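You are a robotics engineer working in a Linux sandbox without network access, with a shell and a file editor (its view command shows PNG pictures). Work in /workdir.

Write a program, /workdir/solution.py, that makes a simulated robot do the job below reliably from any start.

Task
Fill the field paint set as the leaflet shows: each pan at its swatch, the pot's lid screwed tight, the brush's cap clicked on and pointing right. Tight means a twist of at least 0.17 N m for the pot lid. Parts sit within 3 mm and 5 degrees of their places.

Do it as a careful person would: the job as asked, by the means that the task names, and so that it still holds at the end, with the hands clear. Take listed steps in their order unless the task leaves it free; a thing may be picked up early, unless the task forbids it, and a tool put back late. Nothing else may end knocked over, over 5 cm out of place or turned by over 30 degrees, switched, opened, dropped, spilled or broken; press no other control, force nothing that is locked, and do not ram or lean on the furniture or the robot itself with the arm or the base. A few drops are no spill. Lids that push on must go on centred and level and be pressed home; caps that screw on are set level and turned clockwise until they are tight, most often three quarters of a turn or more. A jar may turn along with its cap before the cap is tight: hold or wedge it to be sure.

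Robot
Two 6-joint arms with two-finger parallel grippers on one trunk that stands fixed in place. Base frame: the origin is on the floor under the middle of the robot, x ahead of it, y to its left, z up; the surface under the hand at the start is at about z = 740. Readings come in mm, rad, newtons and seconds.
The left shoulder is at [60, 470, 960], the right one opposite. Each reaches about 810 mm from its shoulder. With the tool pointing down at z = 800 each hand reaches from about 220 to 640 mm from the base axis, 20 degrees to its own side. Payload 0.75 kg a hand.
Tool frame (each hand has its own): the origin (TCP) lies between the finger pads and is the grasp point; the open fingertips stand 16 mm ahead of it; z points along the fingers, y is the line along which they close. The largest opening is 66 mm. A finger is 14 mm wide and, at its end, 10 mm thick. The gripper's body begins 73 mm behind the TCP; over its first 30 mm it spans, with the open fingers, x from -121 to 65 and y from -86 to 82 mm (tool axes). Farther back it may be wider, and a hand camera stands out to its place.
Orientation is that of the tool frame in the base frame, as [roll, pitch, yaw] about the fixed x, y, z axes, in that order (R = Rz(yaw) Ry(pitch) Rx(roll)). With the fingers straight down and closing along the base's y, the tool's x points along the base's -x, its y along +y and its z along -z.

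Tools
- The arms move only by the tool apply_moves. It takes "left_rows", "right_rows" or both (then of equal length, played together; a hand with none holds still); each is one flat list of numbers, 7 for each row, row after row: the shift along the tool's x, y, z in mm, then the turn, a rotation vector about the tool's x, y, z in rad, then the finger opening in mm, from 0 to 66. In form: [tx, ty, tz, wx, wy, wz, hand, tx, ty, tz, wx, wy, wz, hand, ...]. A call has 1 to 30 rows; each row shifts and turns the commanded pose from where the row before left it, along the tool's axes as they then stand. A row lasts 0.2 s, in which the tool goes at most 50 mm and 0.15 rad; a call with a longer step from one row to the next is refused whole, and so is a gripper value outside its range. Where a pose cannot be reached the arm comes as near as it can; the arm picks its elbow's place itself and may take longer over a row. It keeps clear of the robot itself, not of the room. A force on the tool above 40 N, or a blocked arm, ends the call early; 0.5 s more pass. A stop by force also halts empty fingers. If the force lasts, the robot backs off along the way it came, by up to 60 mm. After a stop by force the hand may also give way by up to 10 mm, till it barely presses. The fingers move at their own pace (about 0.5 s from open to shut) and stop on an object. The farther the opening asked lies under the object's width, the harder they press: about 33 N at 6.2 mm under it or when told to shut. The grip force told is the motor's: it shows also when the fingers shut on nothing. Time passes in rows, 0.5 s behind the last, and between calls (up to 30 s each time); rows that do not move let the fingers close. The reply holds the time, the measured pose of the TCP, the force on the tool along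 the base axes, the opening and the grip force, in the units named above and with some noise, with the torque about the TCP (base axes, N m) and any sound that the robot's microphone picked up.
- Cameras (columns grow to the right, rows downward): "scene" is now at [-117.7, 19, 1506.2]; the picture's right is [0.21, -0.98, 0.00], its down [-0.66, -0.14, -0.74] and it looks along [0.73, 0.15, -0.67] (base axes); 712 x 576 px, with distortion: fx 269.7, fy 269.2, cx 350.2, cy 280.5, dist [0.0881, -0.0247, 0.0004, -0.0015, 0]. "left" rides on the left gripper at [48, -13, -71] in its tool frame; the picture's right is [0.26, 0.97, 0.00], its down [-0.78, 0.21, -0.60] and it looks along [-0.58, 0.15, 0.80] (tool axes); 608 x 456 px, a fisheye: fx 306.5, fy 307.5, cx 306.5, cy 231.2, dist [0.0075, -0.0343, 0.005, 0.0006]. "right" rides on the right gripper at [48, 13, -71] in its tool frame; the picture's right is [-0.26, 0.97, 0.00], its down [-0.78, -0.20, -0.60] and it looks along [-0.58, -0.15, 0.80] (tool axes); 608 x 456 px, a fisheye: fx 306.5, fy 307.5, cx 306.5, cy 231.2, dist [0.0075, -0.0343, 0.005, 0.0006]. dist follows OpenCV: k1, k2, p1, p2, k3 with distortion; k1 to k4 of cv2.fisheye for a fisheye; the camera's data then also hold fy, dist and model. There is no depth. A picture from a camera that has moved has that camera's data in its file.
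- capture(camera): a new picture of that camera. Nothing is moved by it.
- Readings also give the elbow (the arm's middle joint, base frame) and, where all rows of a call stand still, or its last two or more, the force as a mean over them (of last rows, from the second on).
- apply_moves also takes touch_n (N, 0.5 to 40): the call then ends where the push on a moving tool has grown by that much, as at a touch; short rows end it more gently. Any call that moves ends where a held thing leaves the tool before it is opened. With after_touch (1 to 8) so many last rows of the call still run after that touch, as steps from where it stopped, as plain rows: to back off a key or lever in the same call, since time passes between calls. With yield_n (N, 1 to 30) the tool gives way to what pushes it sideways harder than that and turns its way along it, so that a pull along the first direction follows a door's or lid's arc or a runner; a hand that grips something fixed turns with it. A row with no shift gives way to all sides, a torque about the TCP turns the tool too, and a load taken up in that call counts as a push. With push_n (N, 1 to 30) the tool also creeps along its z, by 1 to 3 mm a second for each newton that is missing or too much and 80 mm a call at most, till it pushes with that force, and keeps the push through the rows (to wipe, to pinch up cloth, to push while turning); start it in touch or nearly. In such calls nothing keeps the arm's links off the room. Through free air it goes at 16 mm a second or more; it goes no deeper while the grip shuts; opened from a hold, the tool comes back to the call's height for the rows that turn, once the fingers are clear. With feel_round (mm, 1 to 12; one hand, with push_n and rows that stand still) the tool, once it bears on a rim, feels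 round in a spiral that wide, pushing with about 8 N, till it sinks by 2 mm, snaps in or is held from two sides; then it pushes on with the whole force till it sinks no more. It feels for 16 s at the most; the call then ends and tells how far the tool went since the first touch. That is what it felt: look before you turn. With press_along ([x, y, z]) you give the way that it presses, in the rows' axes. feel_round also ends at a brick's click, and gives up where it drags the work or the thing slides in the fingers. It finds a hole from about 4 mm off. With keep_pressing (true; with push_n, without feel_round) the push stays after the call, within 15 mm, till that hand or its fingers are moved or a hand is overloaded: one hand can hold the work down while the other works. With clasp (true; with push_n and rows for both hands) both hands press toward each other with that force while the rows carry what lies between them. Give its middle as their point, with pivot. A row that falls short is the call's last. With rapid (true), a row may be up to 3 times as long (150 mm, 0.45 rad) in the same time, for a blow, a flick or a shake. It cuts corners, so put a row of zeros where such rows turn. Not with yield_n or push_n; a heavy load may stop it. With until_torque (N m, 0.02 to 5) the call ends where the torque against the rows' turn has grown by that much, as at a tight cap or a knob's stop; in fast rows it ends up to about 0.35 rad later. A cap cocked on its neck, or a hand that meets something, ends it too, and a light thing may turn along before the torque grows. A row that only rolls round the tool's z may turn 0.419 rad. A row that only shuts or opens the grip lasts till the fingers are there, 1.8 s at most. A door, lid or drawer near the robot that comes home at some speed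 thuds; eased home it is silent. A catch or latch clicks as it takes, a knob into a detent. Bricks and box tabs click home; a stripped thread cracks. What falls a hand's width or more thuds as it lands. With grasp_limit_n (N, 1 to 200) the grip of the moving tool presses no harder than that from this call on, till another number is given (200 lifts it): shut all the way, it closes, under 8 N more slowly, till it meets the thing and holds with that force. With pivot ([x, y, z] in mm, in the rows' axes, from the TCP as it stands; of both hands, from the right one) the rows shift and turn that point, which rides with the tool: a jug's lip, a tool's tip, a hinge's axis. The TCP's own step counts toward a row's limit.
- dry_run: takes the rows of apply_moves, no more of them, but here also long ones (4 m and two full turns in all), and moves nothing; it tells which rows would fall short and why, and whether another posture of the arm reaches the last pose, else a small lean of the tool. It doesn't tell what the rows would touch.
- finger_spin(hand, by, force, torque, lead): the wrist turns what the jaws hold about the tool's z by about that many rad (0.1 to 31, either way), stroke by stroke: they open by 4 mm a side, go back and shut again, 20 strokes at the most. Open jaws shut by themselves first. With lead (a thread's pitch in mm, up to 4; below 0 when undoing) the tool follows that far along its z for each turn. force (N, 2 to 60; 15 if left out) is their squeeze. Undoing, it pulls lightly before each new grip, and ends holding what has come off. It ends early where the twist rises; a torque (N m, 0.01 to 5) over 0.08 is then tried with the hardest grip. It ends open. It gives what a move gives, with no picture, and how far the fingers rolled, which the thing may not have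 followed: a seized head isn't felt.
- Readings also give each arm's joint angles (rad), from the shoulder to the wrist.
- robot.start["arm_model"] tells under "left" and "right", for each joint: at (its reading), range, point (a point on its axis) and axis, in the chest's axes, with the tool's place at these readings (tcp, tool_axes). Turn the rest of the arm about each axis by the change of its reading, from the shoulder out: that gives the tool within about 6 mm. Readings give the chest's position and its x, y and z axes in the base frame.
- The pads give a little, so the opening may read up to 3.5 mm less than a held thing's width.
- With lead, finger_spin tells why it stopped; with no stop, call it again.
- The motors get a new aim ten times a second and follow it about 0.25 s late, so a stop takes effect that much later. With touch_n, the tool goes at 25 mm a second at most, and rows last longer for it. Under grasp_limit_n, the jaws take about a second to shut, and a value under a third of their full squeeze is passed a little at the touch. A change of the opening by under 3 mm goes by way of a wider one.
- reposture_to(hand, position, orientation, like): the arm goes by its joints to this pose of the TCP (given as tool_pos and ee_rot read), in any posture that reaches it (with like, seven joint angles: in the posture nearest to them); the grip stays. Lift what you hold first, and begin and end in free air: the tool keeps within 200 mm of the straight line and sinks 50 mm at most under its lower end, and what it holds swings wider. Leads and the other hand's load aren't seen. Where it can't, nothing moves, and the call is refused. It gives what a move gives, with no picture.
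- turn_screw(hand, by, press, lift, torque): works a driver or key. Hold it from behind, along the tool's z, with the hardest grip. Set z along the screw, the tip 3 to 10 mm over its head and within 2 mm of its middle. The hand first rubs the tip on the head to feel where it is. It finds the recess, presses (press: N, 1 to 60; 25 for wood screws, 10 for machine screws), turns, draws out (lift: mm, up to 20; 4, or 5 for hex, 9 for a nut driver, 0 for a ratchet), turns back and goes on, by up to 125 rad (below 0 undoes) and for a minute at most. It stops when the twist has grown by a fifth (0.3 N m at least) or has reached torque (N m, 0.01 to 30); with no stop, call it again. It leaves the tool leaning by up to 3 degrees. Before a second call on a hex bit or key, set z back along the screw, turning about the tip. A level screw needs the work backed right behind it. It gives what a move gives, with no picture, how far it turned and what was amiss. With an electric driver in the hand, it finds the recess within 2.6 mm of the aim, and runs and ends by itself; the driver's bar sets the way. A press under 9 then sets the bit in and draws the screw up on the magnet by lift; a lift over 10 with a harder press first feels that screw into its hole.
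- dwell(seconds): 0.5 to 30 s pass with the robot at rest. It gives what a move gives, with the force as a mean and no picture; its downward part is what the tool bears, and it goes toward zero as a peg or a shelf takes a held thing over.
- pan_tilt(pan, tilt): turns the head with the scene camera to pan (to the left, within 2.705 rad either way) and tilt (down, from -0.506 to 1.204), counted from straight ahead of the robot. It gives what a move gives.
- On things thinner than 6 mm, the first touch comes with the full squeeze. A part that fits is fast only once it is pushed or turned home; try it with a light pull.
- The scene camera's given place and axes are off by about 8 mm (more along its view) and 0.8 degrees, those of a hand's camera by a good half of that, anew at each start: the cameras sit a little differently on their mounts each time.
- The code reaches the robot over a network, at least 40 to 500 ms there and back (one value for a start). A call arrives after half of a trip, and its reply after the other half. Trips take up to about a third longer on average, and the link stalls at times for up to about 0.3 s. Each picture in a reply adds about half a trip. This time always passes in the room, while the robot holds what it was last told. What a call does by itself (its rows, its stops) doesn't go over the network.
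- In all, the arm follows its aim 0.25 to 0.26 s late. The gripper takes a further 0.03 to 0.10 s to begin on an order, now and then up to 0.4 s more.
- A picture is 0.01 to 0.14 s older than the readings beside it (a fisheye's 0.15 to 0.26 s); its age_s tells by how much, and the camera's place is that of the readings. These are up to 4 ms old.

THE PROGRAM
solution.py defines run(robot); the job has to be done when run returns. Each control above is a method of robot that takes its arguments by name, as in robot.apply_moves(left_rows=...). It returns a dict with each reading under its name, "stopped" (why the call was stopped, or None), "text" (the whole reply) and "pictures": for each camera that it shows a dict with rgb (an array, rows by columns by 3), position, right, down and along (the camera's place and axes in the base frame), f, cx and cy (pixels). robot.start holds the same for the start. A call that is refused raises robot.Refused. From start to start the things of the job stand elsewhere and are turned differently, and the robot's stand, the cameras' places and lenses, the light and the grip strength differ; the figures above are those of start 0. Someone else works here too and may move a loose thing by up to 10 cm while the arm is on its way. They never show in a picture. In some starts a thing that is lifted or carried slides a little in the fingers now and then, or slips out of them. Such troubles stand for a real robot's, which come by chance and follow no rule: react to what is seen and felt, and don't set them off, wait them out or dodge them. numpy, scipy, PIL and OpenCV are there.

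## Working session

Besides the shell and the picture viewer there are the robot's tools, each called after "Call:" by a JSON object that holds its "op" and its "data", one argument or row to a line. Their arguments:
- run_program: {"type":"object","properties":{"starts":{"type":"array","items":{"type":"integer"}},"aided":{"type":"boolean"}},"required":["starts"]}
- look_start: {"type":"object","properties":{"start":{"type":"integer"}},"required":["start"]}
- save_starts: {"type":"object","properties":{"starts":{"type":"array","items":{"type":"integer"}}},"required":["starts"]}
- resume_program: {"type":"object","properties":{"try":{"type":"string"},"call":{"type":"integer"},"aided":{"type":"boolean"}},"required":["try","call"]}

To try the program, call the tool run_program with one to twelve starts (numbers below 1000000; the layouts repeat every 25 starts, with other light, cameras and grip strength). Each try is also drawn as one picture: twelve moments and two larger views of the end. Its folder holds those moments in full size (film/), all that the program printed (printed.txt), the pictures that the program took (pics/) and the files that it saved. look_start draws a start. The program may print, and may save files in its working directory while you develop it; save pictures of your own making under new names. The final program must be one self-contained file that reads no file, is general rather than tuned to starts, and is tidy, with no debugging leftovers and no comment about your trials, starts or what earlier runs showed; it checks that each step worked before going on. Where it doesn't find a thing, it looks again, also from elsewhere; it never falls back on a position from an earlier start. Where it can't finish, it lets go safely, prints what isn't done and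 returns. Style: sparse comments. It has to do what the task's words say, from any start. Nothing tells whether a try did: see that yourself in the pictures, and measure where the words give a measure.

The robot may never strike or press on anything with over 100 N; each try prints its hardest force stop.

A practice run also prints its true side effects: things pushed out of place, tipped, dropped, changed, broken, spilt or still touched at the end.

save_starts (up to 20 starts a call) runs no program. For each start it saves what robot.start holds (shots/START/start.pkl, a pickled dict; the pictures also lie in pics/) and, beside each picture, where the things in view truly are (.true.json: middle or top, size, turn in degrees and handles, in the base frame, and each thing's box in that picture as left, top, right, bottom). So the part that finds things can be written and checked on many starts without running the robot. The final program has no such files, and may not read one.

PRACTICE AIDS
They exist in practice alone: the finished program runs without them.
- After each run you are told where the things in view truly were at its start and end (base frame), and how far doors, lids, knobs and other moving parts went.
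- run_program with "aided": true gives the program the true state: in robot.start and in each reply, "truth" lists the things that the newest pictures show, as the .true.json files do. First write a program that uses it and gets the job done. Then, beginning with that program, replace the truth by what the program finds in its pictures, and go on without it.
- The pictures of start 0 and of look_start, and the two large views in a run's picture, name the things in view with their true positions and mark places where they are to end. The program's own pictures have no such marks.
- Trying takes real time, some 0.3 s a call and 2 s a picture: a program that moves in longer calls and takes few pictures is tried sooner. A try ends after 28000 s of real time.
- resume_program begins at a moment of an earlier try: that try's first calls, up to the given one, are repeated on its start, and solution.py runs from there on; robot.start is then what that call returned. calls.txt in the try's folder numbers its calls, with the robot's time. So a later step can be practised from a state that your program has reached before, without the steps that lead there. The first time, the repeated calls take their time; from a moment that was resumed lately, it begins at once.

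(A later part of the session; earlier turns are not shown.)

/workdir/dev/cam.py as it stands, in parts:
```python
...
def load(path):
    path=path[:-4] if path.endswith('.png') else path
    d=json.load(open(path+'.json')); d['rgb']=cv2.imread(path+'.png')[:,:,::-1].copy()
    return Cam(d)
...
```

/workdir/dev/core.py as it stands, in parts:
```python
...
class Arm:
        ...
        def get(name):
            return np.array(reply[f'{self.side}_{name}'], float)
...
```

View /workdir/runs/023_start0/film.png

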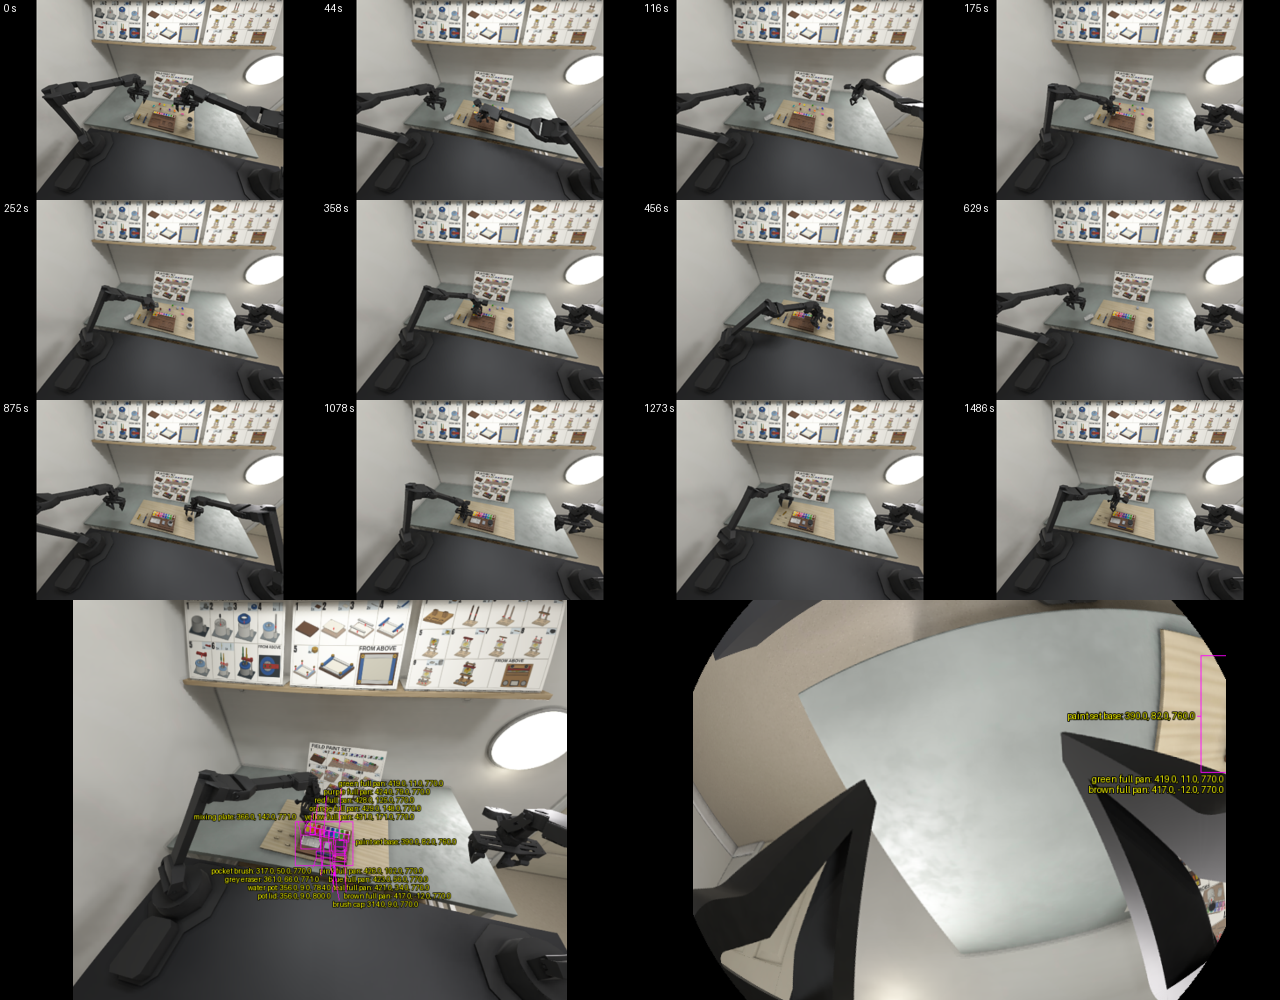

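```bash
cd /workdir/dev; export OMP_NUM_THREADS=1 OPENBLAS_NUM_THREADS=1; cat > t22.py <<'E'
import pickle,glob,collections,numpy as np
K=collections.Counter();S=collections.Counter()
for f in sorted(glob.glob('../runs/0*/log.pkl')):
    L=pickle.load(open(f,'rb'));g={'left':0,'right':0}
    for n,(name,kw,r,dt) in enumerate(L['calls']):
        for k in r: K[k]+=1
        for l in r['text'].split('\n'):
            if not l.startswith(('left','right','time_s','chest','head','truth')): S[l[:110]]+=1
        for s in g: g[s]=max(g[s],r.get(s+'_gripper_force',0))
    if '/02' in f: print(f[8:-8],g)
print(K);print(S.most_common(25))
E
timeout 500 python t22.py | cut -c1-2500; cat t20.py
```

```text
import pickle,sys,numpy as np
from scipy.spatial.transform import Rotation as R
np.set_printoptions(precision=3,suppress=True,linewidth=200)
for run in sys.argv[1:]:
    L=pickle.load(open(f'../runs/{run}/log.pkl','rb'))
    print(run)
    for i,(name,kw,r,t) in enumerate(L['calls']):
        if 'until_torque' in kw and 'push_n' not in kw:
            side='left' if 'left_rows' in kw else 'right'; o='left' if side=='right' else 'right'
            def tz(r,s,axis=None):
                z=R.from_euler('xyz',r[s+'_ee_rot']).as_matrix()[:,2] if axis is None else axis
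                return float(z@np.array(r[s+'_moment'])),z
            p=next(c[2] for c in L['calls'][:i][::-1] if side+'_moment' in c[2])
            a,z=tz(p,side);b,_=tz(r,side)
            print(i+1,kw['until_torque'],'turner before %.3f after %.3f'%(a,b),'holder before %.3f after %.3f'%(tz(p,o,z)[0],tz(r,o,z)[0]),'gripF',r[side+'_gripper_force'],r[o+'_gripper_force'],'w',r[side+'_gripper_width'],r[o+'_gripper_width'],(r['stopped'] or '')[:60])
    # free roll friction
    v=[]
    for i,(name,kw,r,t) in enumerate(L['calls']):
        for side in ('left','right'):
            if side+'_rows' in kw and 'until_torque' not in kw:
                rows=np.reshape(kw[side+'_rows'],(-1,7))
                if abs(rows[:,5].sum())>0.5:
                    z=R.from_euler('xyz',r[side+'_ee_rot']).as_matrix()[:,2]
                    v.append(np.sign(rows[:,5].sum())*(z@np.array(r[side+'_moment'])))
    print('free roll',np.mean(v),np.std(v),len(v))Traceback (most recent call last):
  File "/workdir/dev/t22.py", line 5, in <module>
    for n,(name,kw,r,dt) in enumerate(L['calls']):
                                      ~^^^^^^^^^
TypeError: tuple indices must be integers or slices, not str
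```

```bash
cd /workdir/runs; grep -v "    aim\|    base" 023_start0/log.txt | cut -c1-230 | sed -n '/== lid/,$p' | head -90
```

```text
393 1271s == lid
393 1274s   plan lid right 3.45 lean 0.00 skew 0.00 None
395 1281s     spot lid [ 458.76 -163.09  755.87] -3.03 0.16 1.00 1.00
395 1283s   plan lid right 1.25 lean 0.00 skew 0.00 None
397 1288s     at grip [ 0.82 -0.48 -0.47] 0.47 [0.3 0.9 1.2]
398 1290s     width 42.60 44.50
400 1296s     held [-0.13 -0.09 -0.31] [ 0.05 -0.22  0.  ] 0.98 0.72 400
402 1307s     held [ 0.02 -0.01 -0.13] [ 0.03 -0.12  0.01] 0.79 0.72 402
404 1316s     cover [-1.54  2.13  6.07] [-2.4 -4.6  3.4] pot [357.0, 11.0, 785.0] y162 t5 | lid [357.0, 11.0, 810.0] y61 t1
405 1321s     cover [0.21 0.06 5.28] [4.8 5.1 0.3] pot [355.0, 10.0, 784.0] y161 t1 | lid [355.0, 9.0, 810.0] y61 t1
406 1326s     cover [-0.63 -0.9   1.49] [-1.7 -3.9  2. ] pot [354.0, 10.0, 785.0] y160 t0 | lid [354.0, 10.0, 806.0] y61 t0
410 1334s   sits lid [0.2  0.71 4.41] [ 1.08  0.03 -0.55] 0.90 1.00 410
410 1334s == lid
413 1347s   sits lid [-0.56 -0.59  4.68] [-0.34  1.22  0.25] 0.90 1.00 413
413 1347s    height 4.68
418 1383s     twist 0.10 turned -5.59 dz -2.81 [-3.5  6.5  8.8] [-0.05  0.    0.07] pot [355.0, 9.0, 784.0] y147 t1 | lid [355.0, 9.0, 802.0] y100 t1 []
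425 1409s   sits lid [-0.18 -0.39  1.91] [-0.22  0.95  0.17] 0.90 1.00 425
425 1409s    height 1.91
430 1437s STOPPED apply_moves stopped in row 21 (left hand): the torque grew by the amount asked; the commanded pose is now the measured one
430 1437s     twist 0.10 turned -3.79 dz -1.67 [-3.3  2.9  4.4] [ 0.    0.03 -0.04] pot [356.0, 8.0, 784.0] y145 t0 | lid [356.0, 8.0, 800.0] y-117 t0 ['stopped in row 21 (left hand): the torque grew by the amount asked; the comma
436 1456s   sits lid [-0.29 -0.66  0.42] [-0.    0.73 -0.1 ] 0.91 1.00 436
436 1456s    height 0.42
436 1456s == pot
436 1457s   plan pot left 2.63 lean 0.00 skew 0.00 None
438 1466s     spot pot [355.12  11.77 784.35] -5.85 0.14 0.95 1.00
438 1467s   plan pot left 0.36 lean 0.00 skew 0.00 None
440 1473s     at grip [-0.66 -0.48  0.18] -0.18 [ 0.7 -1.   2.2]
441 1476s     width 42.50 44.50
443 1482s     held [ 0.36  0.06 -1.41] [0.34 1.31 0.01] 0.82 0.81 443
443 1483s   meeting [410.  80. 860.] 11.95
446 1501s     held [ 0.15  0.03 -0.05] [-0.06 -0.02 -0.01] 0.91 0.82 446
450 1520s     holder [-0.09 -1.84  0.67] 39.70 [-3.69 -4.7   0.83] pot [416.0, 80.0, 862.0] y-44 t45 | lid [416.0, 91.0, 873.0] y35 t45
451 1529s STOPPED apply_moves stopped in row 9 (left hand): the torque grew by the amount asked; the commanded pose is now the measured one
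451 1529s     twist 0.35 turned -0.54 dz 2.79 [ 2.2 -0.4 -0.7] [-0.04 -0.2  -0.23] pot [416.0, 78.0, 863.0] y-60 t45 | lid [416.0, 90.0, 875.0] y10 t45 ['stopped in row 9 (left hand): the torque grew by the amount asked; the comma
457 1576s     held [-0.13  0.03 -0.14] [-0.   -0.32 -0.02] 0.88 0.81 457
459 1582s     held [ 0.03  0.01 -0.06] [-0.06 -0.26 -0.02] 0.94 0.81 459
461 1591s     dip [1.73 3.24 2.21] [-2.8  4.5  2.2] 31.42
462 1596s     dip [-0.69  1.81  4.21] [-1.2  3.8  4.2] 29.36
466 1605s   sits pot [ 0.27 -0.91 -0.2 ] [-0.03 -0.9  -1.16] 0.97 1.00 466
466 1605s == brush
466 1606s   plan brush left 3.65 lean 0.00 skew 0.00 None
468 1614s     spot brush [364.69 245.11 763.89] -3.67 0.04 0.95 1.00
468 1615s   plan brush left 0.93 lean 0.00 skew 0.00 None
472 1621s     at grip [-0.68 -0.22 -0.08] 0.08 [-1.1  0.6  1.2]
473 1623s     width 10.70 12.00
475 1629s     held [-0.28 -0.16 -1.65] [-0.04  1.79 -0.44] 0.82 0.53 475
477 1641s     held [-0.03  0.1  -0.1 ] [-0.01 -0.04 -0.13] 0.81 0.53 477
480 1650s     lay [ 20.2  -70.65   5.61] [ 0.02 -0.11  0.1 ]
484 1657s   sits brush [3.36 0.03 0.17] [ 0.17  1.77 -0.57] 0.86 1.00 484
484 1657s == cap
486 1665s     spot cap [385.36 308.87 764.7 ] -3.92 0.19 0.96 1.00
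486 1665s mouth 0.24
486 1670s   plan cap left 11.40 lean 0.00 skew 0.00 [440.37 271.67]
488 1679s     spot cap [385.75 308.5  764.46] -3.98 0.13 0.94 1.00
488 1684s   plan cap left 9.34 lean 0.00 skew 0.00 [440.37 271.67]
490 1691s     at grip [-0.07  0.44  0.29] -0.29 [-0.1 -0.3  1.4]
491 1694s     width 11.00 12.00
493 1701s     held [ 0.03 -0.05 -0.06] [ 0.   -0.1  -0.26] 0.96 0.62 493
493 1701s   set down cap [440.37 271.67 757.  ] -22.50
500 1718s     spot cap [440.7  272.65 756.7 ] -22.26 0.12 0.97 1.00
500 1718s == cap
500 1718s   plan cap left 2.72 lean 0.00 skew 0.00 None
502 1723s     spot cap [440.64 272.71 756.98] -22.34 0.02 0.97 1.00
502 1723s   seek cap
506 1739s     spot cap [439.62 272.8  756.39] -22.73 0.18 0.99 1.00
506 1739s mouth 0.53
506 1739s   plan cap left 4.51 lean 0.00 skew 0.00 None
508 1748s     spot cap [440.58 272.43 756.59] -22.35 0.05 0.92 1.00
508 1748s   seek cap
513 1769s     spot cap [439.43 272.56 756.48] -22.60 0.18 0.99 1.00
513 1769s mouth 0.53
513 1770s   plan cap left 4.55 lean 0.00 skew 0.00 None
515 1777s     spot cap [440.46 272.38 756.98] -22.33 0.04 0.95 1.00
515 1778s   seek cap
522 1805s     spot cap [438.51 273.53 757.08] 157.25 0.39 1.00 1.00
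522 1805s mouth 0.55
522 1805s   plan cap left 4.34 lean 0.00 skew 0.00 None
524 1816s     spot cap [440.53 272.54 756.74] -22.35 0.06 0.97 1.00
524 1816s   seek cap
528 1832s     spot cap [439.38 272.74 756.51] -22.68 0.22 0.97 1.00
528 1832s mouth 0.53
528 1833s   plan cap left 4.52 lean 0.00 skew 0.00 None
530 1841s     spot cap [440.69 272.44 756.68] -22.42 0.03 0.92 1.00
530 1841s   seek cap
535 1859s     spot cap [439.5  272.9  756.53] -22.67 0.23 0.99 1.00
535 1859s mouth 0.54
535 1859s   plan cap left 4.53 lean 0.00 skew 0.00 None
537 1866s     spot cap [440.51 272.43 756.74] -22.32 0.02 0.95 1.00
537 1867s   TROUBLE the cap was not seen at rest
539 1871s == cap
```

```bash
cd /workdir/dev; export OMP_NUM_THREADS=1 OPENBLAS_NUM_THREADS=1; sed -i "s#runs/0\*/log#runs/0[12]*/log#; s#^    for n,(name#    if not isinstance(L,dict): continue\n    for n,(name#" t22.py; timeout 500 python t22.py | cut -c1-2500; timeout 100 python t20.py 021_start0 021_start3 021_start4 021_start8 023_start0 023_start3 023_start8 | cut -c1-200; grep "push\|slid\|entry\|hold \|sits cap" ../runs/023_start0/log.txt | cut -c1-250 | head -24
```

```text
020_start8 {'left': 0.2, 'right': 25.1}
021_start0 {'left': 32.7, 'right': 33.2}
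021_start3 {'left': 26.7, 'right': 25.8}
021_start4 {'left': 30.6, 'right': 29.7}
021_start8 {'left': 0.2, 'right': 0.2}
022_start0 {'left': 26.1, 'right': 0.1}
023_start0 {'left': 33.4, 'right': 33.4}
023_start13 {'left': 33.9, 'right': 33.5}
023_start16 {'left': 33.7, 'right': 33.1}
023_start3 {'left': 26.3, 'right': 26.2}
023_start4 {'left': 30.3, 'right': 30.3}
023_start8 {'left': 24.9, 'right': 25.8}
Counter({'stopped': 7686, 'text': 7686, 'pictures': 7686, 'truth': 7247, 'time_s': 5401, 'left_tool_pos': 5401, 'left_ee_rot': 5401, 'left_ft_force': 5401, 'left_moment': 5401, 'left_gripper_width': 5401, 'left_gripper_force': 5401, 'left_joint angles': 5401, 'left_elbow': 5401, 'right_tool_pos': 5401, 'right_ee_rot': 5401, 'right_ft_force': 5401, 'right_moment': 5401, 'right_gripper_width': 5401, 'right_gripper_force': 5401, 'right_joint angles': 5401, 'right_elbow': 5401, 'chest position': 5401, 'chest axes': 5401, 'head pan, tilt': 5401, 'left_mean force': 2968, 'right_mean force': 2968, "right joints allow a turn about the tool's z of": 2860, "left joints allow a turn about the tool's z of": 2482, 'taken': 2285, 'stops so far': 142, 'right_still pressing with': 34, 'stopped in row 3 (right hand)': 12, 'left_still pressing with': 6, 'the right tool went since the first touch': 4, 'stopped in row 7 (right hand)': 4, 'stopped in row 20 (right hand)': 4, 'stopped in row 3 (left hand)': 3, 'stopped in row 1 (right hand)': 2, 'heard': 2, 'stopped in row 4 (right hand)': 2, 'stopped in row 4 (left hand)': 2, 'stopped in row 19 (left hand)': 2, 'stopped in row 13 (left hand)': 2, 'left hand out of reach, approached as far as the arm can': 1, 'stopped in row 6 (right hand)': 1, 'stopped in row 22 (right hand)': 1, 'stopped in row 22 (left hand)': 1, 'stopped in row 1 (left hand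)': 1, 'stopped in row 21 (left hand)': 1, 'stopped in row 9 (left hand)': 1, 'stopped in row 14 (left hand)': 1, 'stopped in row 21 (right hand)': 1})
[('taken', 2285), ('stops so far: 1, the hardest at 40 N', 142), ('stopped in row 3 (right hand): the torque grew by the amount asked; the commanded pose is now the measured one', 12), ('stopped in row 20 (right hand): the torque grew by the amount asked; the commanded pose is now the measured on', 4), ('stopped in row 7 (right hand): the torque grew by the amount asked; the commanded pose is now the measured one', 3), ('stopped in row 1 (right hand): the force on the tool passed its limit at 40 N (the readings are from after the', 2), ('heard: thud', 2), ('stopped in row 4 (right hand): the torque grew by the amount asked; the commanded pose is now the measured one', 2), ('stopped in row 3 (left hand): the torque grew by the amount asked; the commanded pose is now the measured one', 2), ('stopped in row 4 (left hand): the torque grew by the amount asked; the commanded pose is now the measured one', 2), ('stopped in row 19 (left hand): the held thing left the tool; the commanded pose is now the measured one', 2), ('stopped in row 13 (left hand): the held thing left the tool; the commanded pose is now the measured one', 2), ('the right tool went since the first touch: [-8.7, 5.6, -0.1]', 1), ('the right tool went since the first touch: [-0.5, 4.3, -0.1]', 1), ('the right tool went since the first touch: [-8.4, 4.2, 0.0]', 1), ('the right tool went since the first touch: [-6.1, 1.5, -3.4]', 1), ('stopped in row 6 (right hand): the torque grew by the amount asked; the commanded pose is now the measured one', 1), ('stopped in row 3 (left hand): the held thing left the tool; the commanded pose is now the measured one', 1), ('stopped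 in row 7 (right hand): the force on the tool passed its limit at 40 N (the readings are from after the', 1), ('stopped in row 22 (right hand): the torque grew by the amount asked; the commanded pose is now the measured on', 1), ('stopped in row 22 (left hand): the torque grew by the amount asked; the commanded pose is now the measured one', 1), ('stopped in row 1 (left hand): the force on the tool passed its limit at 40 N (the readings are from after the ', 1), ('stopped in row 21 (left hand): the torque grew by the amount asked; the commanded pose is now the measured one', 1), ('stopped in row 9 (left hand): the torque grew by the amount asked; the commanded pose is now the measured one', 1), ('stopped in row 14 (left hand): the held thing left the tool; the commanded pose is now the measured one', 1)]
021_start0
115 0.1 turner before -0.003 after 0.267 holder before 0.109 after -0.240 gripF 25.5 26.3 w 42.7 39.1 stopped in row 3 (left hand): the torque grew by the amount 
116 0.17 turner before 0.267 after 0.283 holder before -0.240 after -0.302 gripF 26.1 25.4 w 42.7 39.2 stopped in row 4 (left hand): the torque grew by the amount 
117 0.24 turner before 0.283 after 0.266 holder before -0.302 after -0.175 gripF 25.8 26.6 w 42.7 39.4 stopped in row 4 (left hand): the torque grew by the amount 
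118 0.35 turner before 0.266 after 0.284 holder before -0.175 after -0.253 gripF 26.4 27.8 w 42.7 39.6 stopped in row 3 (left hand): the torque grew by the amount 
free roll 0.0027397032638409122 0.026261943456422274 29
021_start3
119 0.1 turner before -0.050 after 0.084 holder before 0.141 after -0.149 gripF 21.0 20.5 w 42.6 39.2 stopped in row 4 (right hand): the torque grew by the amount
120 0.17 turner before 0.084 after 0.091 holder before -0.148 after 0.029 gripF 20.6 19.7 w 42.6 39.1 stopped in row 3 (right hand): the torque grew by the amount
121 0.24 turner before 0.091 after 0.049 holder before 0.029 after 0.005 gripF 20.1 18.9 w 42.6 39.0 stopped in row 7 (right hand): the torque grew by the amount
122 0.35 turner before 0.049 after 0.196 holder before 0.005 after -0.103 gripF 19.9 19.7 w 42.6 39.2 stopped in row 3 (right hand): the torque grew by the amount
free roll 0.003370016828663536 0.021409292047439108 95
021_start4
133 0.1 turner before -0.015 after 0.197 holder before -0.089 after -0.259 gripF 18.0 29.5 w 42.4 39.8 stopped in row 3 (right hand): the torque grew by the amount
134 0.17 turner before 0.197 after 0.281 holder before -0.258 after -0.242 gripF 18.0 28.1 w 42.4 39.0 stopped in row 3 (right hand): the torque grew by the amount
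135 0.24 turner before 0.281 after 0.302 holder before -0.242 after -0.217 gripF 18.6 28.1 w 42.4 39.5 stopped in row 3 (right hand): the torque grew by the amount
136 0.35 turner before 0.302 after 0.276 holder before -0.217 after -0.206 gripF 17.5 29.6 w 42.4 40.1 stopped in row 3 (right hand): the torque grew by the amount
free roll -0.0012981520208212806 0.01967631538510383 82
021_start8
free roll -0.008095529671371221 0.022948431630040653 15
023_start0
451 0.35 turner before 0.060 after 0.302 holder before 0.037 after -0.305 gripF 26.1 30.1 w 42.5 39.2 stopped in row 9 (left hand): the torque grew by the amount 
free roll -0.005736251588802386 0.023514674772510808 82
023_start3
360 0.35 turner before -0.094 after 0.008 holder before 0.194 after -0.043 gripF 20.4 0.1 w 42.3 36.7 stopped in row 19 (left hand): the held thing left the tool;
387 0.35 turner before 0.006 after 0.055 holder before -0.133 after 0.050 gripF 17.5 3.7 w 42.4 35.2 stopped in row 13 (left hand): the held thing left the tool;
414 0.35 turner before -0.023 after -0.193 holder before -0.018 after 0.232 gripF 17.4 15.8 w 42.6 39.3 
440 0.35 turner before -0.016 after 0.030 holder before -0.064 after 0.094 gripF 17.8 1.7 w 42.4 34.9 stopped in row 13 (left hand): the held thing left the tool;
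467 0.35 turner before -0.051 after 0.094 holder before 0.023 after -0.115 gripF 18.1 10.5 w 42.4 38.1 stopped in row 14 (left hand): the held thing left the tool;
494 0.35 turner before -0.030 after -0.229 holder before -0.085 after 0.234 gripF 15.8 15.0 w 42.5 38.9 
523 0.35 turner before -0.022 after 0.023 holder before -0.084 after 0.108 gripF 15.6 7.0 w 42.6 37.5 stopped in row 19 (left hand): the held thing left the tool;
552 0.35 turner before -0.051 after -0.271 holder before 0.129 after 0.160 gripF 18.0 15.9 w 42.5 39.0 
free roll -0.004842878148882843 0.023001640833268323 76
023_start8
365 0.35 turner before -0.007 after -0.310 holder before -0.056 after 0.345 gripF 22.0 15.2 w 42.6 38.8 
391 0.35 turner before 0.042 after 0.135 holder before 0.119 after -0.069 gripF 21.6 23.5 w 43.0 38.9 stopped in row 7 (right hand): the torque grew by the amount
free roll 1.6461265084391084e-05 0.02197998677178511 57
557 1940s     entry [ 1.6  -0.15 -0.18] [-4.   7.6  2.2] base [390.0, 82.0, 760.0] y-94 t0 | brush [316.0, 45.0, 770.0] y175 t90 | cap [310.0, -46.0, 769.0] y175 t91
558 1948s     slid [ 1.64 -0.06 -0.23] [ 2.3 -6.9 -2.3] base [390.0, 82.0, 760.0] y-94 t0 | brush [317.0, 48.0, 770.0] y176 t90 | cap [312.0, -17.0, 770.0] y175 t93
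562 1956s   sits cap [24.88  0.58  0.83] [0.09 0.68 0.1 ] 0.92 1.00 562
565 1972s     hold [-97.59 -68.23  -0.65] [-4.2  7.1 25.5] base [390.0, 82.0, 760.0] y-94 t0
567 2000s   sits cap [22.8   1.18 -1.96] [0.15 2.14 0.54] 0.79 1.00 567
570 2047s     push 3 [3.62 0.8  0.65] [-2.3 -5.5  0.9] base [390.0, 82.0, 760.0] y-94 t0 | brush [317.0, 50.0, 770.0] y176 t90 | cap [314.0, 9.0, 770.0] y175 t90 []
571 2057s     push 0 [3.41 0.89 0.64] [-3.8 -8.9  3. ] base [390.0, 82.0, 760.0] y-94 t0 | brush [317.0, 50.0, 770.0] y176 t90 | cap [314.0, 9.0, 770.0] y176 t90 []
572 2069s     push -3 [3.36 1.09 0.51] [ -6.6 -17.4  13. ] base [390.0, 82.0, 760.0] y-94 t0 | brush [317.0, 50.0, 770.0] y176 t90 | cap [314.0, 9.0, 770.0] y176 t90 []
573 2080s     push -6 [3.06 1.13 0.49] [-12.1 -28.4  18.2] base [390.0, 82.0, 760.0] y-94 t0 | brush [317.0, 50.0, 770.0] y176 t90 | cap [315.0, 9.0, 770.0] y176 t90 []
576 2104s   sits cap [-0.77  0.85  0.42] [-0.2   1.57  0.62] 0.54 1.00 576
```

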